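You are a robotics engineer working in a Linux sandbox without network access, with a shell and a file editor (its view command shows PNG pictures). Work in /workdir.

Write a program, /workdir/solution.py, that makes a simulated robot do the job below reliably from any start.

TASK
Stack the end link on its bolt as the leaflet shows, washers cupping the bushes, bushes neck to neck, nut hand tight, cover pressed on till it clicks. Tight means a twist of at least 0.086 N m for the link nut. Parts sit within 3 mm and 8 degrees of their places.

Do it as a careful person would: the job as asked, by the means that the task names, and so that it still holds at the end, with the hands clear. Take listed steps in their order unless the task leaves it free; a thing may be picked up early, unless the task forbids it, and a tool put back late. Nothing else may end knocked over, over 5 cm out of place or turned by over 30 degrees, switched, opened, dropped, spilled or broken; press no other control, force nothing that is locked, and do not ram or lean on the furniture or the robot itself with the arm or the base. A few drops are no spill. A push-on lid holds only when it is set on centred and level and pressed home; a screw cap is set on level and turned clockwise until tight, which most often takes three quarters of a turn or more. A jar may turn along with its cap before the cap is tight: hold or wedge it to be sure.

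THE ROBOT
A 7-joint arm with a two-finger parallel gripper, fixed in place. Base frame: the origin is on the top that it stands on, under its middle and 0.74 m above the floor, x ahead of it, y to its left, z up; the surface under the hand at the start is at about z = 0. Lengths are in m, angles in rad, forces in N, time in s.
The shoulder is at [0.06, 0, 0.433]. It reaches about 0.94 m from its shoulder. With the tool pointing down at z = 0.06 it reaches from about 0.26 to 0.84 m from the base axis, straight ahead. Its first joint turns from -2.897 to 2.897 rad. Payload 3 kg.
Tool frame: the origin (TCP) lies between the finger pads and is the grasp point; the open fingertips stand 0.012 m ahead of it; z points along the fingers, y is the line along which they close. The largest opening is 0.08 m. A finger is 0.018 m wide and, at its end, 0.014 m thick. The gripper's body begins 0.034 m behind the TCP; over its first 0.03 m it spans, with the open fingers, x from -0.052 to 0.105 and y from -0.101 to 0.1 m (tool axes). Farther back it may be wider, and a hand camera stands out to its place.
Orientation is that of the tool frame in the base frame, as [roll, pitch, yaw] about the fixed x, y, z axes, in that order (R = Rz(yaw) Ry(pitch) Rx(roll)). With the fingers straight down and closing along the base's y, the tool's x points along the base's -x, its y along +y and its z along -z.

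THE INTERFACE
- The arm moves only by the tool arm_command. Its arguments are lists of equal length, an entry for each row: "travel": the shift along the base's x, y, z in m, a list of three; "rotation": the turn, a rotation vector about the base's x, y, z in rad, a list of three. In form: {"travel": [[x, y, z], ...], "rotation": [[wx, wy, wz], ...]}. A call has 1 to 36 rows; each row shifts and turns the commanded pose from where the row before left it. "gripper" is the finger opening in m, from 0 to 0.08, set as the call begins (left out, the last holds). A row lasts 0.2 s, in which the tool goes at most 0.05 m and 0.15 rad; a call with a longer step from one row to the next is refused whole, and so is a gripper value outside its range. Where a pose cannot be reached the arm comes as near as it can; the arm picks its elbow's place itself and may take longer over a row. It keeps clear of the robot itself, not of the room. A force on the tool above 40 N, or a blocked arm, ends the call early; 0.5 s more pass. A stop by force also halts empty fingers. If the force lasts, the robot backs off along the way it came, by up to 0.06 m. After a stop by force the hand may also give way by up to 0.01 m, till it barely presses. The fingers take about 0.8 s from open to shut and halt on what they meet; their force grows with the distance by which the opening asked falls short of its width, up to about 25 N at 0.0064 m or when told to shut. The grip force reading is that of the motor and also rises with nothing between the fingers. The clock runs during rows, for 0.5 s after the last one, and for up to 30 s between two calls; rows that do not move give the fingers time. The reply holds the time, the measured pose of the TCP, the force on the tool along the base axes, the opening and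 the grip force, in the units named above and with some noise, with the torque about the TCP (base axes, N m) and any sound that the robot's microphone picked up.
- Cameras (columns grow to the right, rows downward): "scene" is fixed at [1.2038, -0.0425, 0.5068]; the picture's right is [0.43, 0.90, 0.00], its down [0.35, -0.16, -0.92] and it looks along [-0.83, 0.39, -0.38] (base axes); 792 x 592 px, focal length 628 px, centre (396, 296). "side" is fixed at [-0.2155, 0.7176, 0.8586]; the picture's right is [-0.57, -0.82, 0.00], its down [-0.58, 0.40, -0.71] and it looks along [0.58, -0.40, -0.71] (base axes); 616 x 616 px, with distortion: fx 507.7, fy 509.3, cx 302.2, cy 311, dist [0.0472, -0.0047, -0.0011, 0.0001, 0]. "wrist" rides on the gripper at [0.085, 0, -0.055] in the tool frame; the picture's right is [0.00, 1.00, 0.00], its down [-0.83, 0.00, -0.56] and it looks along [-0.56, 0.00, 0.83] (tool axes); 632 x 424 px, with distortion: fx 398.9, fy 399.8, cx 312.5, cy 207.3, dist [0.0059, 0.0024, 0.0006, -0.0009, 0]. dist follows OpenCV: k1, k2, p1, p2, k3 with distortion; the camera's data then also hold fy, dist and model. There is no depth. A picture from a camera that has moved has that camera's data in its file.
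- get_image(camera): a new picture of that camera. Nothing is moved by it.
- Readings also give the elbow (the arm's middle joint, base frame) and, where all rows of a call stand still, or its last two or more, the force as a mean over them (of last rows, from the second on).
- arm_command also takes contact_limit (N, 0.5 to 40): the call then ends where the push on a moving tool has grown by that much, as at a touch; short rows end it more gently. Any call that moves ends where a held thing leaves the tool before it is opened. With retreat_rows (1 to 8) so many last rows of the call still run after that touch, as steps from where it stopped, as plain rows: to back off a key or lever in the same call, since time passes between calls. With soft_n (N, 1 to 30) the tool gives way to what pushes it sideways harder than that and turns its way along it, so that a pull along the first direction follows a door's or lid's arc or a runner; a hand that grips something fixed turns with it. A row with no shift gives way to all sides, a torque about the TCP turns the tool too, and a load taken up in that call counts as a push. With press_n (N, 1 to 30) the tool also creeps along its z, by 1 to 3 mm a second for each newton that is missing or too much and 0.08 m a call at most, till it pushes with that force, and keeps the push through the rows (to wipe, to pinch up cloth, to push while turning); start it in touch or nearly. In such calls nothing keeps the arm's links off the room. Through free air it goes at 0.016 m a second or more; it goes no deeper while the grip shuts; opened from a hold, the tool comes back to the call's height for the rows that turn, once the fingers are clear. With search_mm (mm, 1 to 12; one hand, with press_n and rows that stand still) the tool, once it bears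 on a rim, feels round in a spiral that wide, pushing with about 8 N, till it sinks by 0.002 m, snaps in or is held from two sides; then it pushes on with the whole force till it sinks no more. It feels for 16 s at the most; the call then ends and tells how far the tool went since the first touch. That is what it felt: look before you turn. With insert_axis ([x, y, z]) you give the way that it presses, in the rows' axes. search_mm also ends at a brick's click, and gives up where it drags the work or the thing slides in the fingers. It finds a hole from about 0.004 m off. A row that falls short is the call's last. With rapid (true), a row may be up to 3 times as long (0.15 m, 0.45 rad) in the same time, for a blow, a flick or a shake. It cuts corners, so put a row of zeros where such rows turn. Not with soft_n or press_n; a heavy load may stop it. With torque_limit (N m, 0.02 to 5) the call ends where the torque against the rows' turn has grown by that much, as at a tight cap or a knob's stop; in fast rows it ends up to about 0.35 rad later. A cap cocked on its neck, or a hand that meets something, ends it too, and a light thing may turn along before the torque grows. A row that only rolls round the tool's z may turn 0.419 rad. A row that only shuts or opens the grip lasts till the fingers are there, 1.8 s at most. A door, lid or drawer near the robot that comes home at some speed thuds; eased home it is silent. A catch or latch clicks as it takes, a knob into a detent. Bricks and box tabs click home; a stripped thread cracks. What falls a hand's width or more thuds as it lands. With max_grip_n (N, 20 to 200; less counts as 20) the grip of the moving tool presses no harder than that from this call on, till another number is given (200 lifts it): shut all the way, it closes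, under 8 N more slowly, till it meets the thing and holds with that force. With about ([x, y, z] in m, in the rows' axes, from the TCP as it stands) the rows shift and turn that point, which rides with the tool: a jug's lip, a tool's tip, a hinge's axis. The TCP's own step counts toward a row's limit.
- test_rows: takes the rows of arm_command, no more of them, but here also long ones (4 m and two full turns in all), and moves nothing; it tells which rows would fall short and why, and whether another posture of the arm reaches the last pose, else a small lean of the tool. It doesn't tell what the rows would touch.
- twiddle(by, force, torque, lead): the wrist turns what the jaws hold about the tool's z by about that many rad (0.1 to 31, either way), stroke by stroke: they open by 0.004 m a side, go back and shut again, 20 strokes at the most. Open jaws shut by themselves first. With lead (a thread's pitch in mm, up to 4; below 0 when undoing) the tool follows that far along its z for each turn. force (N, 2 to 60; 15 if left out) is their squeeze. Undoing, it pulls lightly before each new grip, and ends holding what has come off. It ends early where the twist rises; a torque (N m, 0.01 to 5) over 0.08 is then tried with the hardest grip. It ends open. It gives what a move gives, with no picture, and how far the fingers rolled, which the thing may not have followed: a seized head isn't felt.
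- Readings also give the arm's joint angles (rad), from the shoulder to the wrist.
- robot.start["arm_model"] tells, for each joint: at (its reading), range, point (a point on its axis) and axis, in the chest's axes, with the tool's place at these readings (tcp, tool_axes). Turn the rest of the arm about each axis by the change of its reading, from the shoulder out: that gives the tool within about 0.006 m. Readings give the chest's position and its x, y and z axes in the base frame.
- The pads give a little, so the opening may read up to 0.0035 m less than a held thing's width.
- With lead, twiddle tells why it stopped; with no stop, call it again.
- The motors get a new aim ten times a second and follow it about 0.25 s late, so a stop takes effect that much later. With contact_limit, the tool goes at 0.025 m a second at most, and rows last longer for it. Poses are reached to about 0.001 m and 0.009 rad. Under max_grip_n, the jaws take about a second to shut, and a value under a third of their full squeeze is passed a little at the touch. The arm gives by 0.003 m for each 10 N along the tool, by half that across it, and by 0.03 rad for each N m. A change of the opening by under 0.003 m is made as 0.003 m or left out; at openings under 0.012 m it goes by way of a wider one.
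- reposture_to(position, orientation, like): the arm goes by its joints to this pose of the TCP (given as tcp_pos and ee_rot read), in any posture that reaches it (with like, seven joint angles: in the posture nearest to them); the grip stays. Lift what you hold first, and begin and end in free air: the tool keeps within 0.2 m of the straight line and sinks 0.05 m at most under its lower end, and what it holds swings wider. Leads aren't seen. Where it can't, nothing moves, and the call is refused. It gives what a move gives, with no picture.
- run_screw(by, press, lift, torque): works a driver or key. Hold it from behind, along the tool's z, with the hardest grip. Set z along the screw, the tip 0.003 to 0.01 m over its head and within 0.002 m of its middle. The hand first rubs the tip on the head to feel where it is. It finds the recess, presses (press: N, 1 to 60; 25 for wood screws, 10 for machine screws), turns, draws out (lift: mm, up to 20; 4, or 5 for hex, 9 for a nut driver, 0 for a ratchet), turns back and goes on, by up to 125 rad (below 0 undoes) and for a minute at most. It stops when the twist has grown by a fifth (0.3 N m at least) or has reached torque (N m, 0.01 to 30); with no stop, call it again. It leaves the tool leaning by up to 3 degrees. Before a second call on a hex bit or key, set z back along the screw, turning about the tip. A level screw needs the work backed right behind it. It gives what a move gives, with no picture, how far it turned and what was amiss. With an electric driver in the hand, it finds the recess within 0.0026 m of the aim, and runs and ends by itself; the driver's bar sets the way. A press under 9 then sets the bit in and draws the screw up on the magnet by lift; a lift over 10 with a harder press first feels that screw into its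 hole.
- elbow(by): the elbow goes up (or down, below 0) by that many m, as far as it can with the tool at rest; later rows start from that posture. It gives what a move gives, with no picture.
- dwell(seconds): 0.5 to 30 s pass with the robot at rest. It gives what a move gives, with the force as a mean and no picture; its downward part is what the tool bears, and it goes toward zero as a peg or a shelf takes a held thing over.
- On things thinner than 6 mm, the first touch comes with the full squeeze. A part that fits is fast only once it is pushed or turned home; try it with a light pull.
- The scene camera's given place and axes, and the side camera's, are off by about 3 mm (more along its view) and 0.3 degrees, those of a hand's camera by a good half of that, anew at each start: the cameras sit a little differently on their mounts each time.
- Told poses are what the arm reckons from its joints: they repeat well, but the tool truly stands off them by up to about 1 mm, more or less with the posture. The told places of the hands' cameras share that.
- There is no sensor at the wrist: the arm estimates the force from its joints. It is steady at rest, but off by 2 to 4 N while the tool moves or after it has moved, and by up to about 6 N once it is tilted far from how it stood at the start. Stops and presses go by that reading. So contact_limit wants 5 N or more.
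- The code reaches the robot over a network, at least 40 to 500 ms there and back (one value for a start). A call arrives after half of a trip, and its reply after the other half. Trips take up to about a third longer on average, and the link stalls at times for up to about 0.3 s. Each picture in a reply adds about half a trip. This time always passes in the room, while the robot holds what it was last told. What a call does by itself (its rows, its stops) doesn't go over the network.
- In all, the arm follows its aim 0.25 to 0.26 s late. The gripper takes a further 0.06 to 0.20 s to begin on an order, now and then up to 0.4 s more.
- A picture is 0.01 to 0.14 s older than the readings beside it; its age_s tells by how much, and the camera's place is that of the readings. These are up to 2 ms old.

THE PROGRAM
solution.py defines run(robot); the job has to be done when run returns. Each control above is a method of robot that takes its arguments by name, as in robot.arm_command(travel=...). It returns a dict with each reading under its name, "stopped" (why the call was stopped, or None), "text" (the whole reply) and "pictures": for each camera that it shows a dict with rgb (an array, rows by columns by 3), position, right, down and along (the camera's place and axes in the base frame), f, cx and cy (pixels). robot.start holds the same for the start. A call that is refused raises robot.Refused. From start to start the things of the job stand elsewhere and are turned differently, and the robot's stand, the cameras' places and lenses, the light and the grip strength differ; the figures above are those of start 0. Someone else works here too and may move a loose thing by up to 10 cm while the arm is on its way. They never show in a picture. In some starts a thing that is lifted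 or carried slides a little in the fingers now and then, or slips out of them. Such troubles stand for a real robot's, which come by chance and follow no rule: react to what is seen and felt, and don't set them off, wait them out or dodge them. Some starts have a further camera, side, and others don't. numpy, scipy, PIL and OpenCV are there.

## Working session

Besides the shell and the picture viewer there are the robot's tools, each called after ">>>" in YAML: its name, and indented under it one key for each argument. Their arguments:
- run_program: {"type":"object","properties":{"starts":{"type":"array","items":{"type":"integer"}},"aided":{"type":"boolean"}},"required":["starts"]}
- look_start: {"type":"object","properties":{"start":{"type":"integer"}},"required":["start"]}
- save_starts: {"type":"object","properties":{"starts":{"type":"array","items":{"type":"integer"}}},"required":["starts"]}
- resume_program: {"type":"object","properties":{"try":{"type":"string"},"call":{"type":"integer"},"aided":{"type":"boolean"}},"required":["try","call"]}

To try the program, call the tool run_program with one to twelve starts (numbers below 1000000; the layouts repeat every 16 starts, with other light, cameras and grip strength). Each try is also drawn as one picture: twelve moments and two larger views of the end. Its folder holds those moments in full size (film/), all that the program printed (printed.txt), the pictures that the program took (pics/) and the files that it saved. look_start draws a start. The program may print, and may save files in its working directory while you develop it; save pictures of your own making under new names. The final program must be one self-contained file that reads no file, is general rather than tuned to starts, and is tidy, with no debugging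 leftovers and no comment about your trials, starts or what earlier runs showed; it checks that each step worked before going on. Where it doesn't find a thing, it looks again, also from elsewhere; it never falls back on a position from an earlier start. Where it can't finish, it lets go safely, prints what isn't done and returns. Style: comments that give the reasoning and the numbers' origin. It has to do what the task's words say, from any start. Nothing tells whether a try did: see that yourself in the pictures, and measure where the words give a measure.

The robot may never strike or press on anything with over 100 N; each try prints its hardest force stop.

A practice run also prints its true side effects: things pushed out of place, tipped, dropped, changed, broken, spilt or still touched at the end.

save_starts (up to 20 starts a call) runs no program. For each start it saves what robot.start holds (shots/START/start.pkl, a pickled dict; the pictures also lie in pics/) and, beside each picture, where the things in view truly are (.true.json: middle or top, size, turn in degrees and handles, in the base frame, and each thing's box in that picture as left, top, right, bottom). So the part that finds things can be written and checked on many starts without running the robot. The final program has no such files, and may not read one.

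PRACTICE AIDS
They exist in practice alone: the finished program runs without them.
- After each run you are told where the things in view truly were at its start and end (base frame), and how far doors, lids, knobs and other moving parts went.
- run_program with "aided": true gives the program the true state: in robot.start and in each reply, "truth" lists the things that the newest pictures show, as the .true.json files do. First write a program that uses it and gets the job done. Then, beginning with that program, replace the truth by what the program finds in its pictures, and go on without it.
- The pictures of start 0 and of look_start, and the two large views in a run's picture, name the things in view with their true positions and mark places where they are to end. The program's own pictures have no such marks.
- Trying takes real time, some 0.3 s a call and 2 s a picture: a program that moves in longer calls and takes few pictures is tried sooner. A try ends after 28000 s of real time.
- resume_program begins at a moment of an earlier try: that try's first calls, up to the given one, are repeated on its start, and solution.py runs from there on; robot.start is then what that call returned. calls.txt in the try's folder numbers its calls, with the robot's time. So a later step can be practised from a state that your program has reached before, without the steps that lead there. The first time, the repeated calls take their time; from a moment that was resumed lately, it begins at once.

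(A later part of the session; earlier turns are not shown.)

```bash
cd /workdir; ls; ls runs | tail -15; wc -l dev/src/*; cat runs/026_start195/log.txt | tail -120
```

```text
__pycache__
dev
pics
runs
shots
solution.py
start0
025_start184
025_start186
025_start187
025_start188
025_start189
026_start190
026_start191
026_start192
026_start193
026_start194
026_start195
026_start197
026_start199
026_start201
026_start206
  132 dev/src/10_view.py
  181 dev/src/20_fit.py
  103 dev/src/30_find.py
  200 dev/src/35_parts.py
  161 dev/src/40_arm.py
  323 dev/src/50_plan.py
  517 dev/src/60_job.py
 1617 total
[79] tip [ -0.33   0.4  -12.24] [-0.2, 0.5, 1.0]
[81] on bolt bush -0.6 [0.138 0.2  ] 0.55 1.56 first 0.52 1.55
[81] plan bush -1 [ 0.361 -0.415  0.008] twist 0.7 lean 0.00 gap 20 [149. 135. 122. 112. 106.  98.  93.] 577.4
[82] look 1 bush [ 360.75 -414.74    9.45] [-0.43  0.27  1.02] [0. 0. 1.] 0.99 2.04
[83] look 2 bush [ 360.81 -414.79    9.29] [ 0.058 -0.046 -0.165] [0. 0. 1.] 0.88 2.06
[83] replan twist 3.0 lean 0.50 gap 20
[83] SETBACK the bush has to be taken another way 591.1
[83] plan bush -1 [ 0.361 -0.415  0.009] twist 3.0 lean 0.50 gap 20 [158. 143. 131. 120. 113. 106.  92.] 591.1
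[84] look 1 bush [ 360.66 -414.78    9.31] [-0.148  0.008  0.024] [0. 0. 1.] 0.89 2.25
[85] look 2 bush [ 360.66 -414.81    9.31] [-0.    -0.028 -0.002] [0. 0. 1.] 0.94 2.23
[85] replan twist 3.0 lean 0.50 gap 20
[86] look 3 bush [ 360.65 -414.75    9.26] [-0.005  0.06  -0.048] [0. 0. 1.] 0.94 2.04
[86] gripped 0.0289 36.2 [4.4  0.   6.64] level -2.64 [0.8, 0.5, 0.5]
[87] put down [ 0.472 -0.396  0.053] twist -1.2 lean -1.50 level -2.64 gap 46
[95] survey [ 0.223 -0.374  0.018] [[[0.664, -0.043], [0.82, -0.036]], [[0.176, -0.066], [0.596, -0.066]]]
[95]     bush [ 0.465 -0.405  0.007] [ 0.  0. -1.] 1.00 1.81
[95]     washer [ 0.189 -0.329  0.028] [ 0.  0. -1.] 1.00 1.48
[95]     cover [ 0.541 -0.311  0.007] [0. 0. 1.] 0.93 1.52
[95]     nut [ 0.716 -0.15   0.003] [0. 0. 1.] 0.99 1.32
[95] plan bush -1 [ 0.465 -0.405  0.007] twist 2.1 lean -0.10 gap 20 [141. 125. 110.  99.  91.  83.  78.] 672.5
[96] look 1 bush [ 464.45 -403.85    9.06] [-0.19  0.76  1.86] [ 0.  0. -1.] 1.00 1.88
[97] look 2 bush [ 464.41 -404.06    9.49] [-0.046 -0.204  0.429] [ 0.  0. -1.] 1.00 2.00
[97] replan twist 2.1 lean -0.10 gap 21
[98] look 3 bush [ 464.51 -403.77    8.9 ] [ 0.104  0.291 -0.592] [ 0.  0. -1.] 1.00 1.91
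[98] gripped 0.0296 35.6 [-0.59 -0.    7.48] level -0.10 [-0.3, 0.1, 0.6]
[100] hold [-0.59 -0.    7.48] change [ 0.264  0.171 -0.628] [-0.    -0.001  0.   ] 0.72 1.88 stayed 1.88
[100] line [-0.188 -0.033] 0.68
[100] tip [ -0.05  -0.49 -12.54] [-0.1, 0.6, 0.1]
[102] on bolt bush -0.7 [-0.115 -0.538] 0.76 1.58 first 0.76 1.58
[102] plan washer -1 [ 0.189 -0.329  0.028] twist 0.3 lean 0.00 gap 19 [203. 184. 165. 146. 127. 108.  90.] 737.7
[103] look 1 washer [ 189.85 -328.95   28.72] [ 0.415 -0.325  0.244] [ 0.  0. -1.] 1.00 2.34
[104] look 2 washer [ 189.65 -328.78   29.19] [-0.194  0.168  0.47 ] [ 0.  0. -1.] 0.97 2.15
[104] replan twist 0.3 lean 0.00 gap 19
[105] look 3 washer [ 189.7  -328.84   29.02] [ 0.044 -0.056 -0.167] [ 0.  0. -1.] 0.97 2.12
[105] gripped 0.0308 36.0 [-0.55 -0.    4.28] level 0.00 [0.0, 1.1, 0.8]
[107] hold [-0.55 -0.    4.28] change [-0.393  0.083  0.042] [-0. -0.  0.] 0.73 2.45 stayed 2.45
[107] line [0.151 0.122] 0.81
[107] tip [ -0.29   0.1  -12.76] [-1.2, 0.3, 1.1]
[109] on bolt washer -0.4 [-0.128  0.433] 0.72 1.85 first 0.72 1.85
[109] plan nut 1 [ 0.716 -0.15   0.003] twist 1.4 lean 0.00 gap 38 [148. 138. 128. 117. 102.  89.  79.] 803.5
[110] look 1 nut [ 715.51 -149.82    3.92] [-0.98 -0.03  0.45] [0. 0. 1.] 1.00 1.97
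[111] look 2 nut [ 715.49 -150.52    5.26] [-0.02 -0.7   1.35] [0. 0. 1.] 1.00 1.82
[111] replan twist 1.4 lean 0.00 gap 38
[112] look 3 nut [ 715.4  -150.46    5.23] [-0.09   0.058 -0.028] [0. 0. 1.] 1.00 1.85
[112] gripped 0.0163 36.0 [-0.17 -0.    9.87] level -0.00 [-0.6, 0.7, -0.1]
[114] hold [-0.17 -0.    9.87] change [-0.58  0.28  2.93] [-0.     0.004 -0.036] 0.73 1.83 stayed 0.81
[114] line [-0.101  0.178] 0.81
[114] reply 843.2 [ 499.6 -260.   194.9] None stopped in row 5: the force on the tool changed by as much as was asked; the commanded pose now lies on the ro [0.0, 1.0, 0.9] 0.016
[114] tip [-0.14  0.41 -1.59] [0.0, 1.0, 0.9]
[116] on bolt nut 7.8 [-0.096  0.529] 0.66 1.96 first 0.51 0.54
[116] twiddle [ 499.8 -259.8  185.4] [0.211, 0.456, -0.689, 2.325, 0.583, 0.532, 1.7] fingers rolled: 20.001 | strokes: 7 [-0.22, -0.12, -0.03] 0.0296
[118] on bolt nut 3.5 [-0.073 -0.036] 0.73 1.68 first 0.50 0.69
[118] twiddle [ 499.7 -259.6  182.3] [-0.208, 0.368, -0.3, 2.344, 0.236, 0.466, 0.106] fingers rolled: 16.057 | strokes: 7 [-0.03, -0.04, 0.12] 0.0277
[120] on bolt nut -0.6 [-0.287  0.393] 0.67 1.58 first 0.67 1.58
[120] reply 1067.5 [ 500.  -259.3  181.9] None the twist at the wrist rose to the torque asked for [-1.0, 0.6, 0.7] 0.0308
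[120] twiddle [ 500.  -259.3  181.9] [-0.155, 0.374, -0.344, 2.349, 0.286, 0.452, -1.99] fingers rolled: 0.384 | strokes: 2 | stopped: the twist at the wrist rose to the torque asked for [-0.12, -0.14, -0.03] 0.0308
[122] on bolt nut 0.2 [ 0.044 -0.305] 0.75 1.75 first 0.75 1.75
[122] plan cover 1 [ 0.541 -0.311  0.007] twist -1.0 lean -0.80 gap 8 [63. 47. 32. 22. 22. 22. 22.] 1085.1
[123] look 1 cover [ 540.75 -311.01    6.99] [-0.085  0.29  -0.349] [0. 0. 1.] 0.89 1.57
[124] look 2 cover [ 540.86 -311.16    6.81] [ 0.108 -0.153 -0.183] [0. 0. 1.] 0.92 1.32
[124] replan twist -1.0 lean -0.80 gap 8
[125] look 3 cover [ 540.86 -311.48    4.16] [ 0.   -0.32 -2.65] [0. 0. 1.] 0.92 1.05
[125] reply 1110.5 [ 541.  -311.5   14.7] None stopped in row 11: the force on the tool changed by as much as was asked; the commanded pose now lies on the r [0.3, 0.6, 0.6] 0.0357
[125] gripped 0.0251 36.2 [-7.56 -0.    7.35] level -0.80 [0.6, 0.6, -0.1]
[127] hold [-7.56 -0.    7.35] change [-2.29 -0.18  7.25] [-0.     0.155 -0.   ] 0.44 1.06 stayed 0.68
[127] line [-0.063  0.497] 0.06
[127] tip [-0.03  0.23 -8.98] [0.3, 0.2, 1.5]
[129] on bolt cover 3.4 [-0.094 -0.037] 0.50 0.39 first 0.39 0.32
[136] survey [ 0.223 -0.373  0.018] [[[0.664, -0.043], [0.82, -0.036]], [[0.176, -0.066], [0.596, -0.066]]]
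[136]     cover [ 0.55  -0.239  0.006] [ 0.18 -0.18  0.97] 0.53 0.99
[143] survey [ 0.224 -0.373  0.018] [[[0.664, -0.043], [0.82, -0.036]], [[0.176, -0.066], [0.596, -0.066]]]
[143]     cover [ 0.55  -0.239  0.006] [ 0.18 -0.18  0.97] 0.53 0.99
[150] survey [ 0.224 -0.374  0.018] [[[0.664, -0.043], [0.82, -0.036]], [[0.176, -0.066], [0.596, -0.066]]]
[150]     cover [ 0.55  -0.239  0.006] [ 0.18 -0.18  0.97] 0.53 0.99
[157] survey [ 0.223 -0.373  0.018] [[[0.664, -0.043], [0.82, -0.036]], [[0.176, -0.066], [0.596, -0.066]]]
[157]     cover [ 0.55  -0.239  0.006] [ 0.18 -0.18  0.97] 0.53 0.99
[164] survey [ 0.223 -0.374  0.018] [[[0.664, -0.043], [0.82, -0.036]], [[0.176, -0.066], [0.596, -0.066]]]
[164]     cover [ 0.55  -0.239  0.006] [ 0.18 -0.18  0.97] 0.53 0.99
[171] survey [ 0.223 -0.373  0.018] [[[0.664, -0.043], [0.82, -0.036]], [[0.176, -0.066], [0.596, -0.066]]]
[171]     cover [ 0.55  -0.239  0.006] [ 0.18 -0.18  0.97] 0.53 0.99
[171] plan cover 1 [ 0.55  -0.239  0.006] twist 1.2 lean -0.90 gap 1 [65. 50. 35. 26. 25. 25. 25.] 1315.2
[172] look 1 cover [ 548.95 -239.3     8.38] [-0.58  0.    2.62] [ 0.3  -0.12  0.95] 0.00 0.81
[173] look 2 cover [ 547.78 -240.88   15.31] [-1.75 -1.58  9.56] [ 0.  0. -1.] 0.09 0.43
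[173] SETBACK no cover is where one was seen 1348.7
[180] survey [ 0.223 -0.374  0.018] [[[0.664, -0.043], [0.82, -0.036]], [[0.176, -0.066], [0.596, -0.066]]]
[180]     cover [ 0.45  -0.241  0.004] [ 0.  0. -1.] 0.56 0.73
[187] survey [ 0.224 -0.374  0.018] [[[0.664, -0.043], [0.82, -0.036]], [[0.176, -0.066], [0.596, -0.066]]]
[187]     cover [ 0.45  -0.24   0.004] [0. 0. 1.] 0.57 0.83
[194] survey [ 0.224 -0.374  0.018] [[[0.664, -0.043], [0.82, -0.036]], [[0.176, -0.066], [0.596, -0.066]]]
[194]     cover [ 0.45  -0.24   0.004] [0. 0. 1.] 0.57 0.83
[201] survey [ 0.224 -0.373  0.018] [[[0.664, -0.043], [0.82, -0.036]], [[0.176, -0.066], [0.596, -0.066]]]
[201]     cover [ 0.451 -0.24   0.004] [0. 0. 1.] 0.64 0.75
[208] survey [ 0.223 -0.374  0.018] [[[0.664, -0.043], [0.82, -0.036]], [[0.176, -0.066], [0.596, -0.066]]]
[208]     cover [ 0.451 -0.24   0.004] [0. 0. 1.] 0.64 0.75
[215] survey [ 0.223 -0.373  0.018] [[[0.664, -0.043], [0.82, -0.036]], [[0.176, -0.066], [0.596, -0.066]]]
[215]     cover [ 0.451 -0.24   0.004] [0. 0. 1.] 0.64 0.75
[215] plan cover 1 [ 0.451 -0.24   0.004] twist 2.8 lean -0.90 gap -1 [63. 48. 33. 23. 22. 22. 22.] 1525.4
[216] look 1 cover [ 451.52 -239.09    6.63] [1.   0.42 2.36] [-0.29  0.08 -0.95] 0.50 0.49
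[217] look 2 cover [ 451.4  -239.51   10.65] [ 0.87 -0.    6.39] [-0.32 -0.07  0.94] 0.48 0.44
[217] SETBACK no cover is where one was seen 1562.0
[224] survey [ 0.223 -0.374  0.018] [[[0.664, -0.043], [0.82, -0.036]], [[0.176, -0.066], [0.596, -0.066]]]
[224]     cover [ 0.452 -0.28   0.01 ] [0. 0. 1.] 0.47 0.55
[231] survey [ 0.224 -0.373  0.018] [[[0.664, -0.043], [0.82, -0.036]], [[0.176, -0.066], [0.596, -0.066]]]
[231]     cover [ 0.452 -0.277  0.007] [-0.018  0.731 -0.683] 0.48 0.62
[238] survey [ 0.224 -0.374  0.018] [[[0.664, -0.043], [0.82, -0.036]], [[0.176, -0.066], [0.596, -0.066]]]
[238]     cover [ 0.452 -0.277  0.007] [-0.018  0.731 -0.683] 0.48 0.62
[245] survey [ 0.223 -0.374  0.018] [[[0.664, -0.043], [0.82, -0.036]], [[0.176, -0.066], [0.596, -0.066]]]
[245]     cover [ 0.452 -0.277  0.007] [-0.018  0.731 -0.683] 0.48 0.62
[252] survey [ 0.223 -0.374  0.018] [[[0.664, -0.043], [0.82, -0.036]], [[0.176, -0.066], [0.596, -0.066]]]
[252]     cover [ 0.452 -0.277  0.007] [-0.018  0.731 -0.683] 0.48 0.62
[259] survey [ 0.223 -0.373  0.018] [[[0.664, -0.043], [0.82, -0.036]], [[0.176, -0.066], [0.596, -0.066]]]
[259]     cover [ 0.452 -0.277  0.007] [-0.018  0.731 -0.683] 0.48 0.62
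[259] plan cover 1 [ 0.452 -0.277  0.007] twist 1.4 lean 0.45 gap -1 [63. 45. 30. 23. 23. 22.  9.] 1744.9
[260] look 1 cover [ 450.9  -278.36    3.82] [-1.58 -1.23 -2.81] [-0.408 -0.312  0.858] 0.27 0.59
[261] look 2 cover [ 448.36 -281.58   11.22] [-4.12 -4.46  4.59] [-0.293 -0.38   0.877] 0.18 0.53
[261] SETBACK no cover is where one was seen 1778.3
[268] survey [ 0.223 -0.374  0.018] [[[0.664, -0.043], [0.82, -0.036]], [[0.176, -0.066], [0.596, -0.066]]]
[275] survey [ 0.224 -0.373  0.018] [[[0.664, -0.043], [0.82, -0.036]], [[0.176, -0.066], [0.596, -0.066]]]
[282] survey [ 0.224 -0.374  0.018] [[[0.664, -0.043], [0.82, -0.036]], [[0.176, -0.066], [0.596, -0.066]]]
[289] survey [ 0.224 -0.373  0.018] [[[0.664, -0.043], [0.82, -0.036]], [[0.176, -0.066], [0.596, -0.066]]]
```

```bash
cd /workdir; cat dev/src/60_job.py
```

```text
# ---------------------------------------------------------------- the job

ALL_ROUND = (-1.8, -0.9, 0.0, 0.9, 1.8, 2.7, 3.5)   # twists that show everything about the hand
TOUCH = 6.0      # N; the force reading wanders by up to 4 N
PITCH = 1.5      # mm, the bolt's thread
TORQUE = 0.15    # N m; well over the 0.086 that counts as tight, as the arm only estimates it
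NUT_TWIST = 2.2  # from here, strokes of half a turn keep the last joint off its limit
NUT_GRIP = 0.0153   # the TCP over the nut's foot: the fingertips, 0.012 m ahead, just clear its flange


class Hold:
    """A part in the fingers: its middle and its axes in the tool frame, and which way its axis is to point."""

    def __init__(self, part, way, arm):
        self.shape = part.shape
        self.offset, self.axes = (part.position - arm.position) @ arm.axes * [1, 0, 1], arm.axes.T @ part.axes
        self.square = abs(self.axes[1, 2]) < 0.3
        if self.square:   # the pads lay its axis along them
            self.axes = swing(self.axes[:, 2], unit(self.axes[:, 2] * [1, 0, 1])) @ self.axes
        self.way = way or np.sign(tool_axes(0.0, level_lean(self.axes[:, 2], 0))[2] @ self.axes[:, 2])

    def fills(self, opening):
        """Whether this reading suits the part. The nut reads up to 4 mm wider across its corners or its flange."""
        if self.square:
            return -3 * MM < opening - self.shape.width < 4.5 * MM
        return max(min(self.shape.height, self.shape.width) - 4 * MM, MM) < opening < self.shape.span + MM

    @property
    def top(self):
        return self.way * self.axes[:, 2]

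    @property
    def level(self):
        return level_lean(self.top, 1)

    @property
    def foot(self):
        return self.offset - self.top * self.shape.height / 2

    def measure(self, view):
        """Find it in this picture, as it may have slid along the pads or turned between them."""
        tcp, tool = view.hand

        def fit(position, axes, reaches):
            return Fit([view], self.shape, position, [1.5 * MM, 0.4 * MM, 1.5 * MM, 0, 0.05, 0.1 * (self.shape is NUT)],
                       axes, frame=tool, pivot=tcp, reaches=reaches)

        stayed = [fit(tcp + tool @ self.offset, tool @ self.axes @ spin, (3, 3, 2, 2)) for spin in self.shape.spins]
        tilts = [turn([0, angle, 0]) for angle in (-0.3, -0.15, 0, 0.15, 0.3)]
        slid = [fit(tcp + tool @ (tilt @ self.offset + shift), tool @ tilt @ self.axes, (8, 5, 3))
                for shift in MM * grid([-4, 0, 4], [0], [-6, -2, 2, 6, 10]) for tilt in tilts]
        slid = [fit(rough.position, rough.axes, (3, 3, 2, 2)) for rough in sorted(slid, key=lambda rough: -rough.merit)[:3]]
        best = max(stayed + slid, key=lambda found: found.merit + 0.1 * (found in stayed))
        log("hold", self.offset * 1000, "change", ((best.position - tcp) @ tool - self.offset) * 1000, spin_between(self.axes, tool.T @ best.axes), "%.2f %.2f stayed %.2f" % (best.score, best.merit, stayed[0].merit))  #D
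        self.offset, self.axes = (best.position - tcp) @ tool, tool.T @ best.axes


class Job:
    def __init__(self, robot):
        self.arm, self.bench = Arm(robot), None
        self.route, self.hold = None, None   # the route that the hand is out on, and what it holds
        self.last_seen = None                # where the part in work was before it went missing
        self.at_bolt = False                 # whether that part has been over the bolt
        self.tip = None                      # the bolt's tip, as it was last seen beside a held part
        self.reason = "it took too many tries"

    # ---- looking round

    def sweep(self, position):
        views = []
        for twist in ALL_ROUND[::1 if self.arm.reply["joint angles"][6] > -0.8 else -1]:
            try:
                self.arm.reposture(position, twist)
            except self.arm.robot.Refused:
                continue
            views.append(self.arm.look())
        return views

    def find_bolt(self):
        arm, views = self.arm, []
        for place in [arm.position] + [at_height(SHOULDER, 0.42) + 0.45 * heading(angle) for angle in (0.0, 1.0, -1.0)]:
            views = views[-7:] + self.sweep(place)
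            arm.wood = wood_colour(views)
            for view in views:
                view.classify(arm.wood)
            bolt = find_bolt(views)
            if bolt is not None:
                return bolt, views
        raise Setback("the bolt was not found")

    def set_up(self):
        """Find the bolt, calibrate the wrist camera on it and survey the table."""
        arm = self.arm
        bolt, far = self.find_bolt()
        near = []
        # The mount's error turns with the hand and the bolt doesn't, so views from all round tell them
        # apart. Views from beside the bolt fix the camera's distance, and leaning ones its height.
        for k, twist in enumerate(ALL_ROUND[::-1]):
            arm.reposture(at_height(bolt, HUB), twist)
            near.append(arm.look())
            axes = tool_axes(bearing(bolt) + twist, -0.5 * (k % 2))
            arm.go(at_height(bolt, 0.23) + (0.04 if k % 4 < 2 else -0.04) * axes[:, 1], axes)
            near.append(arm.look())
            arm.go(at_height(bolt, HUB))
        views = far[-7:] + near
        # The camera's told place also stands off the TCP's by a millimetre or so along the base's axes.
        effects = np.concatenate([np.c_[np.eye(3), view.hand[1]] for view in near])
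        offsets = np.concatenate([view.told_eye - view.hand[0] for view in near])
        arm.camera_shift = np.linalg.lstsq(effects, offsets, rcond=None)[0][:3]
        for view in views:
            view.told_eye -= arm.camera_shift
        bolt = find_bolt(near)
        if bolt is None:
            raise Setback("the bolt was lost from view")
        fit = Fit(near, BOLT, at_height(bolt, BOLT_TOP / 2), [5 * MM, 5 * MM, MM, 0, 0, 0],
                  reaches=(14, 8, 5, 3, 2), mount_spread=[2 * MM] * 3 + [0.0035] * 3)
        log("calibration", fit.position * 1000, fit.mount * 1000, fit.score, arm.camera_shift * 1000)  #D
        if fit.score < 0.35:
            raise Setback("the camera could not be calibrated on the bolt")
        arm.mount = fit.mount
        for view in views:
            view.correct(arm.mount)
        self.bench, self.tip = Bench(views, at_height(fit.position, 0)), fit.position + BOLT_TOP / 2 * UP

    def on_bolt(self, z):
        """The point of the bolt's axis at this true height; the arm's own heights are off by up to 1 mm."""
        return self.tip + (z - BOLT_TOP) * UP

    def height(self, point):
        """The true height of a point near the bolt."""
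        return point[2] - self.tip[2] + BOLT_TOP

    def look_for(self, shape):
        """Survey again from over the bolt, then from round about, till no part of this shape is missing."""
        bench = self.bench
        self.rise()
        middle = self.sweep(at_height(bench.bolt, HUB))
        bench.survey(middle, shape)
        around = [bench.bolt + 0.17 * heading(bearing(bench.bolt) + angle) for angle in (0.0, np.pi / 2, -np.pi / 2, np.pi)]
        for place in around if self.last_seen is None else [self.last_seen] + around:
            if not bench.missing(shape):
                break
            reach = np.clip(np.linalg.norm(place[:2] - SHOULDER[:2]), 0.33, 0.66)   # what the arm has at this height
            bench.survey(middle + self.sweep(at_height(SHOULDER, HUB) + reach * heading(bearing(place))), shape)

    # ---- moving

    def check(self, moved, what):
        """Raise if the part that should be held is gone, or if a move was stopped."""
        arm, hold = self.arm, self.hold
        if hold and not hold.fills(arm.opening):
            self.hold, self.last_seen = None, arm.position
            self.at_bolt |= np.linalg.norm((arm.position - self.bench.bolt)[:2]) < 0.02
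            arm.stand(2, gripper=hold.shape.width + PLAY)
            raise Setback(f"the {hold.shape.name} slipped out {what}")
        if not moved:
            raise Setback(f"the arm was stopped {what}")

    def move(self, poses, what, **options):
        """Follow the poses. The force reading may feign a light touch, so a first one isn't final."""
        arm = self.arm
        if not arm.follow(poses, **options):
            if not arm.reply["stopped"] and arm.position[2] > BOLT_TOP + 0.04:
                # With the upper arm upright, rows can wind the first joint to its limit; a move by the joints frees it.
                arm.reposture(at_height(self.bench.bolt, HUB), np.clip(arm.twist, TWISTS[0], TWISTS[-1]))
                self.route = None
            self.check("force" in str(arm.reply["stopped"]) and "limit" not in arm.reply["stopped"], what)
            nearest = np.argmin([np.linalg.norm(point - arm.position) for point, _ in poses])
            self.check(arm.follow(poses[nearest:], step=0.004, contact_limit=8), what)
        self.check(True, what)

    def travel(self, poses, gaps, what):
        """Briskly where the way is clear by 0.015 m, else slowly and stopping at a touch."""
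        tight = np.minimum(gaps, np.r_[gaps[0], gaps[:-1]]) < 0.015
        for stretch in np.split(np.arange(len(poses)), np.nonzero(np.diff(tight))[0] + 1):
            self.move([poses[k] for k in stretch], what, **(dict(step=0.005, contact_limit=8) if tight[stretch[0]] else {}))

    def set_out(self, route, what, **options):
        """Go along a route to over its goal."""
        arm = self.arm
        self.withdraw()
        if np.linalg.norm(spin_between(arm.aim[1], route.poses[0][1])) > 0.1 or abs(arm.reply["joint angles"][2]) > 0.4:
            self.rise()
            hub = at_height(self.bench.bolt, HUB + 0.05 * abs(route.first_lean))
            try:
                arm.reposture(hub, route.twist, route.first_lean)
            except arm.robot.Refused:
                # Too much in one go: turn the hand upright, and let the next rows bring the lean.
                for twist in np.linspace(arm.twist, route.twist, 3):
                    arm.reposture(hub, twist)
            self.check(True, what)
        if not arm.reaches(route.poses + [(route.goal, route.axes)]):
            raise Setback(f"the arm would fall short {what}")
        self.move(route.poses[:1], what, **options)
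        self.route = route
        self.travel(route.poses[1:], route.gaps[1:], what)

    def withdraw(self):
        """Straight up, and back along the route to over the bolt."""
        arm, route = self.arm, self.route
        if route:
            hover = route.poses[-1][0]
            if arm.position[2] < hover[2] - 0.005:
                self.move([(at_height(arm.aim[0], hover[2]), arm.aim[1])], "going up", step=0.005, contact_limit=15)
            last = np.argmin([np.linalg.norm(point - arm.position) for point, _ in route.poses])
            self.travel(route.poses[last::-1], route.gaps[last::-1], "on the way to the bolt")
            self.route = None

    def rise(self):
        self.withdraw()
        self.move([(at_height(self.arm.aim[0], HUB), self.arm.aim[1])], "over the bolt")

    def let_go(self):
        self.check(True, "before it was let go")
        self.arm.stand(2, gripper=self.arm.opening + PLAY)
        self.hold = None

    # ---- taking a part

    def inspect(self, part, views):
        """Measure the part with one more picture."""
        bench = self.bench
        views.append(self.arm.look())
        if len(views) == 1:
            bench.update(views)   # someone may have moved this part, or put another one next to it
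        before = part.position, part.axes, part.merit
        if len(views) < 3:
            part.measure(views, 3 * MM, (16, 8, 4, 3, 2), any_way=part.merit < 1.3 or not part.upright)
        else:
            part.measure(views, 2 * MM, (4, 3, 2))
        part.rate(views[:2])   # in the last picture the fingers hide the wood round it
        log("look", len(views), part.shape.name, part.position * 1000, (part.position - before[0]) * 1000, part.axes[:, 2], "%.2f %.2f" % (part.score, part.merit))  #D
        # Before the dark vice a black part makes no blob and only its edges tell, at times only from nearer.
        faint = part.trust < 0.9 and part.merit < 1.25
        if faint and len(views) == 1:
            part.position, part.axes, part.merit = before
        if part not in bench.parts or part.is_gone(views[-1]) or faint and len(views) > 1:
            bench.forget(part)
            raise Setback(f"no {part.shape.name} is where one was seen")

    def take(self, part, way):
        """Come down round the part, measuring it on the way, and grip it."""
        arm, bench, name, views = self.arm, self.bench, part.shape.name, []
        self.last_seen, route = part.position, plan_grasp(arm.chain, bench, part, way)
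        if route is None:
            bench.forget(part)
            raise Setback(f"the {name} can't be reached")
        log("plan", name, way, part.position, "twist %.1f lean %.2f gap %.0f" % (route.twist, route.lean, route.gap * 1000), (route.gaps * 1000).round()[-7:], arm.reply["time"])  #D
        bench.bad_routes.append(route)   # till it has proved good
        aside = route.goal - grasp_point(part, route.lean)
        self.set_out(route, f"on the way to the {name}", gripper=route.opening)
        self.inspect(part, views)
        self.move([(grasp_point(part, route.lean) + aside + 0.05 * UP, route.axes)], f"over the {name}",
                  step=0.005, contact_limit=8)
        self.inspect(part, views)
        part.inspected = True
        bench.bad_routes.pop()

        # Now its pose is sure, and the plan is made again.
        if part.top(way)[2] < -0.5 and bench.choose(part.shape, way) is not part:
            raise Setback(f"this {name} lies upside down")
        route = plan_grasp(arm.chain, bench, part, way, current=route)
        if route: log("replan twist %.1f lean %.2f gap %.0f" % (route.twist, route.lean, route.gap * 1000))  #D
        if route is None or route.lean != self.route.lean or abs(route.twist - self.route.twist) > 0.55:
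            raise Setback(f"the {name} has to be taken another way")
        self.route, aside = route, route.goal - grasp_point(part, route.lean)
        bench.bad_routes.append(route)
        self.move([(route.goal + height * UP, route.axes) for height in (0.05, 0)], f"going down to the {name}",
                  step=0.005, contact_limit=TOUCH, gripper=route.opening)
        self.inspect(part, views)
        arm.settle(grasp_point(part, route.lean) + aside)
        if part.grip_point[2] < part.floor + 0.0055:
            # A washer that lies flat is lower than the fingertips, so they feel for its floor.
            arm.go(arm.aim[0] - 0.006 * UP, step=0.0005, contact_limit=5)
        self.hold = Hold(part, way, arm)
        arm.stand(2, gripper=0.0)
        log("gripped", arm.opening, arm.reply["grip_force"], self.hold.offset * 1000, "level %.2f" % self.hold.level, arm.reply["ft_force"])  #D
        arm.look(covers=[])  #D
        bench.forget(part, ghost=bool(arm.opening < MM))
        self.check(True, "of the closing fingers")
        bench.bad_routes.pop()
        self.withdraw()

    def put_down(self):
        """Set the held part on bare table, turned toward the right way up as far as the hand can."""
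        arm, hold = self.arm, self.hold
        for lean in put_down_lean(hold.level) * np.array([1, 0.9, 0.7, 0]) if hold.square else [0.0]:
            under = -np.min((hold.offset + hold.shape.corners @ hold.axes.T) @ tool_axes(0.0, lean)[2])
            route = plan_put_down(arm.chain, self.bench, arm.opening, lean, under)
            if route:
                log("put down", route.goal, "twist %.1f lean %.2f level %.2f gap %.0f" % (route.twist, lean, hold.level, route.gap * 1000))  #D
                self.set_out(route, "on the way to put it down")
                arm.go(route.goal, step=0.005, contact_limit=TOUCH)
                self.let_go()
                arm.look()  #D
                self.last_seen = route.goal
                return
        raise Setback(f"there is no room to put the {hold.shape.name} down")

    # ---- putting it on the bolt

    def carry_to_bolt(self):
        """Bring the held part over the bolt, upright; False if it can't be held so."""
        arm, hold = self.arm, self.hold
        fits = hold.square and fits_bolt(hold.shape, hold.level)
        route = fits and plan_to_bolt(arm.chain, self.bench, hold.shape, hold.level, arm.twist)
        if route:
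            self.at_bolt = True
            self.set_out(route, "over the bolt")
        return bool(route)

    def line_up(self):
        """Measure the held part and the bolt's tip in one picture, so that the camera's errors cancel."""
        view = self.arm.look(covers=[])
        self.hold.measure(view)
        guess = at_height(self.bench.bolt, self.tip[2] - TIP.height / 2)
        fit = Fit([view], TIP, guess, [MM, MM, 0, 0, 0, 0], reaches=(6, 3, 2, 2))
        if fit.score > 0.6 and self.hold.shape is not COVER:   # the nut hides the tip by then
            self.tip = at_height(fit.position, self.tip[2])
        log("line", (fit.position - self.bench.bolt)[:2] * 1000, "%.2f" % fit.score)  #D

    def set_on_tip(self, depth, enough):
        """Lower the held part's foot by depth past the bolt's tip; it has to get at least enough past it."""
        arm, hold = self.arm, self.hold

        def pose(foot):
            axes = swing(arm.aim[1] @ hold.top, UP) @ arm.aim[1]
            return foot - axes @ hold.foot, axes

        # The bores leave 0.7 mm of play, about as much as the measures err; if it stops, aim a little aside.
        for aside in 1.2 * MM * np.r_[np.zeros((2, 3)), heading(np.arange(0, 12, 2) * np.pi / 5)[:5]]:
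            self.move([pose(self.tip + 0.025 * UP)], "over the bolt", step=0.02)
            self.line_up()
            arm.settle(*pose(self.tip + aside + 0.004 * UP))
            arm.go(*pose(self.tip + aside - depth * UP), step=0.0015, contact_limit=8)
            if hold.shape is COVER and self.height(arm.position + arm.axes @ hold.foot) > BOLT_TOP - enough:
                # It has only 0.5 mm of play round the nut's corners, so the hand feels for the way.
                arm.note(arm.robot.arm_command(travel=[[0, 0, 0]] * 3, rotation=[[0, 0, 0]] * 3,
                                               press_n=8, search_mm=2, insert_axis=[0, 0, -1]))
                log("search", arm.reply["text"][:60], arm.reply["text"][-250:])  #D
            self.check(True, "at the bolt's tip")
            foot = self.height(arm.position + arm.axes @ hold.foot)
            log("tip", (arm.position + arm.axes @ hold.foot - self.tip) * 1000, arm.reply["ft_force"])  #D
            if foot < BOLT_TOP - enough:
                return foot
        raise Setback(f"the {hold.shape.name} would not go on the bolt")

    def slide_on(self, seat):
        """Thread a washer, bush or spacer on the bolt, and let it slide down to its seat."""
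        arm = self.arm
        self.set_on_tip(0.013, 0.0075)
        goal = self.on_bolt(seat + MM) - arm.aim[1] @ self.hold.foot
        # The palm, 0.034 m behind the TCP, can't pass the bolt's tip; a leaning finger's root could meet the stack.
        arm.go(at_height(goal, max(goal[2], BOLT_TOP - 0.026)), step=0.004, contact_limit=TOUCH)
        self.let_go()

    def start_nut(self):
        """Set the nut on the thread, and make the first half turn without letting go."""
        arm, hold = self.arm, self.hold
        # It comes to rest on the thread's start, 1.5 mm under the tip.
        height = self.set_on_tip(0.005, 0.5 * MM)
        poses = [(self.on_bolt(height - MM - PITCH * MM * angle / (2 * np.pi)) - turn(-angle * UP) @ arm.aim[1] @ hold.foot,
                  turn(-angle * UP) @ arm.aim[1]) for angle in np.arange(0, np.pi, 0.13)]
        arm.follow(poses)
        self.let_go()
        self.leave_nut()

    def leave_nut(self):
        """Straight up with open fingers; the hand has turned away from the route that it came by."""
        arm, self.route = self.arm, None
        arm.stand(2, gripper=2 * NUT.radius + PLAY)
        self.move([(at_height(arm.aim[0], TRANSIT), arm.aim[1])], "going up from the nut", step=0.005, contact_limit=15)

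    def set_cover(self, seat):
        """Lower the cover over the nut till it rests, 1.2 mm over its seat."""
        self.set_on_tip(BOLT_TOP - seat, 0.004)
        self.let_go()

    def find_on_bolt(self, shape, way, seat):
        """From over the bolt, with the hand upright: the height of this part's foot on it, or None."""
        arm, bolt = self.arm, self.bench.bolt
        route = plan_to_bolt(arm.chain, self.bench, shape, 0.0, NUT_TWIST if shape is NUT else arm.twist)
        if route is None:
            raise Setback("the hand has no room at the bolt")
        self.set_out(route, "over the bolt")
        views = []
        # A view from farther back sees the stack more from its side, which tells heights better.
        for back in (0.05, 0.0):
            place = at_height(bolt, TRANSIT - 0.02) + back * route.axes[:, 0]
            self.move([(place, route.axes)], "over the bolt", contact_limit=8)
            views.append(arm.look())
        heights = np.arange(seat, BOLT_TOP + 0.002, 0.003) + shape.height / 2
        ways = [spin @ FLIP if way < 0 else spin for spin in shape.spins]
        spread = [0.5 * MM, 0.5 * MM, 1.5 * MM, 0, 0, 0.2 * (shape is NUT)]
        fits = [Fit(views, shape, self.on_bolt(z), spread, axes, reaches=(5, 3, 2)) for z in heights for axes in ways]
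        fit = max(fits, key=lambda fit: fit.merit + 0.2 * (self.height(fit.position) < heights[0] + 0.004))
        foot = self.height(fit.position) - shape.height / 2
        log("on bolt", shape.name, "%.1f" % ((foot - seat) * 1000), (fit.position - bolt)[:2] * 1000, "%.2f %.2f" % (fit.score, fit.merit), "first %.2f %.2f" % (fits[0].score, fits[0].merit))  #D
        # Its merit and the share of its material come to 1.9 or more if it is there, and to 1 at most if it isn't.
        filled = min((shares(view, shape, fit.position, fit.axes) or [0])[0] for view in views)
        return foot if fit.merit + filled > 1.45 else None

    def tighten(self, seat, foot):
        """Run the nut down till it is on its seat and the twist rises at once at a new grip."""
        arm = self.arm
        # A call makes about three turns, and the nut needs six.
        for _ in range(7):
            arm.stand(2, gripper=2 * NUT.radius + PLAY)
            arm.settle(self.on_bolt(foot + NUT_GRIP))
            reply = arm.note(arm.robot.twiddle(by=20, force=15, torque=TORQUE, lead=PITCH))
            log("twiddle", arm.position * 1000, reply["joint angles"], reply["text"][reply["text"].find("fingers rolled"):], reply["torque"], arm.opening)  #D
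            felt = self.height(arm.position) - NUT_GRIP
            self.leave_nut()
            foot = self.find_on_bolt(NUT, 1, seat) or felt
            # Round a tight nut the fingers still roll up to half a rad before they bear on its corners.
            if "twist" in str(reply["stopped"]) and reply["fingers rolled"] < 1 and foot < seat + 2.5 * MM:
                return
        raise Setback("the nut would not get tight")

    def press_home(self, seat):
        """Press the cover with the shut fingertips, harder each time, till it clicks."""
        arm = self.arm
        touch = self.on_bolt(seat + COVER.height + 0.012)
        arm.stand(2, gripper=0.0)
        arm.settle(touch + 0.006 * UP)
        # The arm gives 0.003 m for each 10 N, and it stops itself at 40 N.
        for force in (12, 18, 24, 30, 36, 40):
            if "snap" not in arm.heard:
                arm.go(touch - 0.0003 * force * UP, step=0.001)
                log("press", force, arm.position[2], arm.reply["ft_force"])  #D
        arm.go(touch + 0.02 * UP, step=0.01)
        if "snap" not in arm.heard:
            raise Setback("the cover would not click")

    def finish(self, shape, way, seat):
        """Bring home the part that is on the bolt; False if it isn't there."""
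        foot = self.find_on_bolt(shape, way, seat)
        if foot is None:
            return False
        if shape is NUT:
            self.tighten(seat, foot)
        elif shape is COVER:
            self.press_home(seat)
        elif foot > seat + 0.005:
            raise Setback(f"the {shape.name} is stuck on the bolt")
        self.bench.wanted.remove(shape)
        self.bench.stack_top = seat + shape.height
        return True

    def add(self, shape, way, seat):
        """Get one part onto the stack, whatever happens to it on the way."""
        bench, self.at_bolt = self.bench, False
        unfound, vain_searches = 0, 0
        for _ in range(16):
            NOTE.update(shape=shape.name, seat=seat)  #D
            if self.arm.knocks > 3:
                raise Setback("the hand keeps running into something")
            try:
                if self.hold:
                    self.put_down()
                if self.at_bolt and self.finish(shape, way, seat):
                    return
                self.at_bolt = False
                if bench.missing(shape) > unfound or not bench.choose(shape, way):
                    self.look_for(shape)
                    unfound = bench.missing(shape)
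                part = bench.choose(shape, way)
                if part is None:
                    self.reason, vain_searches = f"no {shape.name} was found", vain_searches + 1
                    if vain_searches == 2:
                        break
                    continue
                self.take(part, way)
                if not self.carry_to_bolt():
                    continue   # the next round puts it down, turned toward the right way up
                if shape is NUT:
                    self.start_nut()
                elif shape is COVER:
                    self.set_cover(seat)
                else:
                    self.slide_on(seat)
            except (Setback, self.arm.robot.Refused) as setback:
                log("SETBACK", setback, self.arm.reply["time"])  #D
                self.reason = setback
        raise Setback(self.reason)

    def leave(self):
        """Empty the hand, and take it clear of the work."""
        for step in (self.put_down, self.lower_and_open, self.rise):
            try:
                if self.hold or step == self.rise:
                    step()
            except (Setback, self.arm.robot.Refused) as setback:
                print("While leaving:", setback)

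    def lower_and_open(self):
        """The last resort: down until the held part or the hand touches something, and let go there."""
        self.arm.go(at_height(self.arm.aim[0], 0.015), step=0.005, contact_limit=TOUCH)
        self.let_go()


def run(robot):
    job, done = Job(robot), 0
    try:
        job.set_up()
        for step in STACK:
            job.add(*step)
            done += 1
        print("Done: the link is stacked, the nut is tight and the cover has clicked.")
    except Exception as trouble:   # whatever it was, what is left to do is told and the hand is emptied
        if not isinstance(trouble, (Setback, robot.Refused)): raise  #D
        print(f"Not done: {trouble}. Still to go on the bolt:", ", ".join(shape.name for shape, _, _ in STACK[done:]))
    if job.bench:   # before that, the hand has stayed high and empty
        job.leave()
    job.arm.look()  #D
```

```bash
cd /workdir; cat dev/sh.py; cat dev/off.py; python3 dev/sh.py 026_start195 122 123 124 125 126 127 128; ls runs/026_start195 | head -30
```

```text
exec(open('/workdir/dev/off.py').read())
S=load(sys.argv[1]); ims=[]
for i in map(int,sys.argv[2:]):
    im=cv2.resize(bgr(view_of(S[i])),None,fx=.66,fy=.66,interpolation=cv2.INTER_AREA); cv2.putText(im,'%d %s'%(i,S[i]['tag']),(4,14),0,.5,(0,255,255)); ims.append(im)
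ims+= [ims[0]*0]*(-len(ims)%3)
cv2.imwrite('/workdir/dev/o.png',np.vstack([np.hstack(ims[k:k+3]) for k in range(0,len(ims),3)]))
import sys,time,glob,pickle; sys.path.insert(0,'/workdir/dev'); from tru import *; from mos import mosaic
for _f in sorted(glob.glob('/workdir/dev/src/*.py')): exec(compile(open(_f).read(),_f,'exec'))
np.set_printoptions(precision=3,suppress=True,linewidth=200)
def view_of(s,wood=None,mount=None):
    p=dict(s['pic']); p['rgb']=cv2.imdecode(p['rgb'],1)
    cov=s['covers'] if s['covers'] is not None else finger_corners(s['op'])
    v=View(p,[s['tcp']+c@s['axes'].T for c in cov]); v.correct(s['mount'] if mount is None else mount)
    w=s['wood'] if wood is None else wood
    if w is not None: v.classify(w)
    v.s=s; return v
def bgr(v): return np.ascontiguousarray(v.rgb[...,::-1])
def load(run): return [s for f in sorted(glob.glob(glob.glob(f'/workdir/runs/{run}')[0]+'/shots*.pkl')) for s in pickle.load(open(f,'rb'))]
def crop(v,p,half=40,k=4,pts=(),cols=((0,0,255),(0,255,0),(255,0,255))):
    c=np.round(v.project(p)).astype(int); im=cv2.copyMakeBorder(bgr(v),300,300,300,300,0); c=np.clip(c,-200,[830,620])
    im=cv2.resize(im[c[1]+300-half:c[1]+300+half,c[0]+300-half:c[0]+300+half],None,fx=k,fy=k,interpolation=cv2.INTER_CUBIC)
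    for P,col in zip(pts,cols):
        for q in P: cv2.circle(im,tuple(np.round(((q-c+half+0.5)*k-0.5)).astype(int).tolist()),1,col,-1)
    return im
LEAF={0:[(.343,.54,-1),(.734,.586,-12)],2:[(.738,-.106,-135),(.425,-.338,-130)],3:[(.387,.029,0),(.737,.054,1)],4:[(.847,.012,-131),(.558,-.286,-131)],5:[(.329,.51,1),(.815,.428,2)],7:[(.74,-.102,-137),(.467,-.376,-140)],8:[(.483,-.588,180),(.077,-.574,143)],9:[(.39,.491,-1),(.833,.497,10)],10:[(.323,.507,-5),(.814,.507,-26)],11:[(.778,.083,-126),(.494,-.28,-157)],13:[(.187,.6,2),(.63,.603,2)]}
def log(*a): pass
calls.txt
film
film.png
log.txt
pics
printed.txt
shots000.pkl
shots001.pkl
shots002.pkl
shots003.pkl
shots004.pkl
shots005.pkl
shots006.pkl
shots007.pkl
solution.py
```

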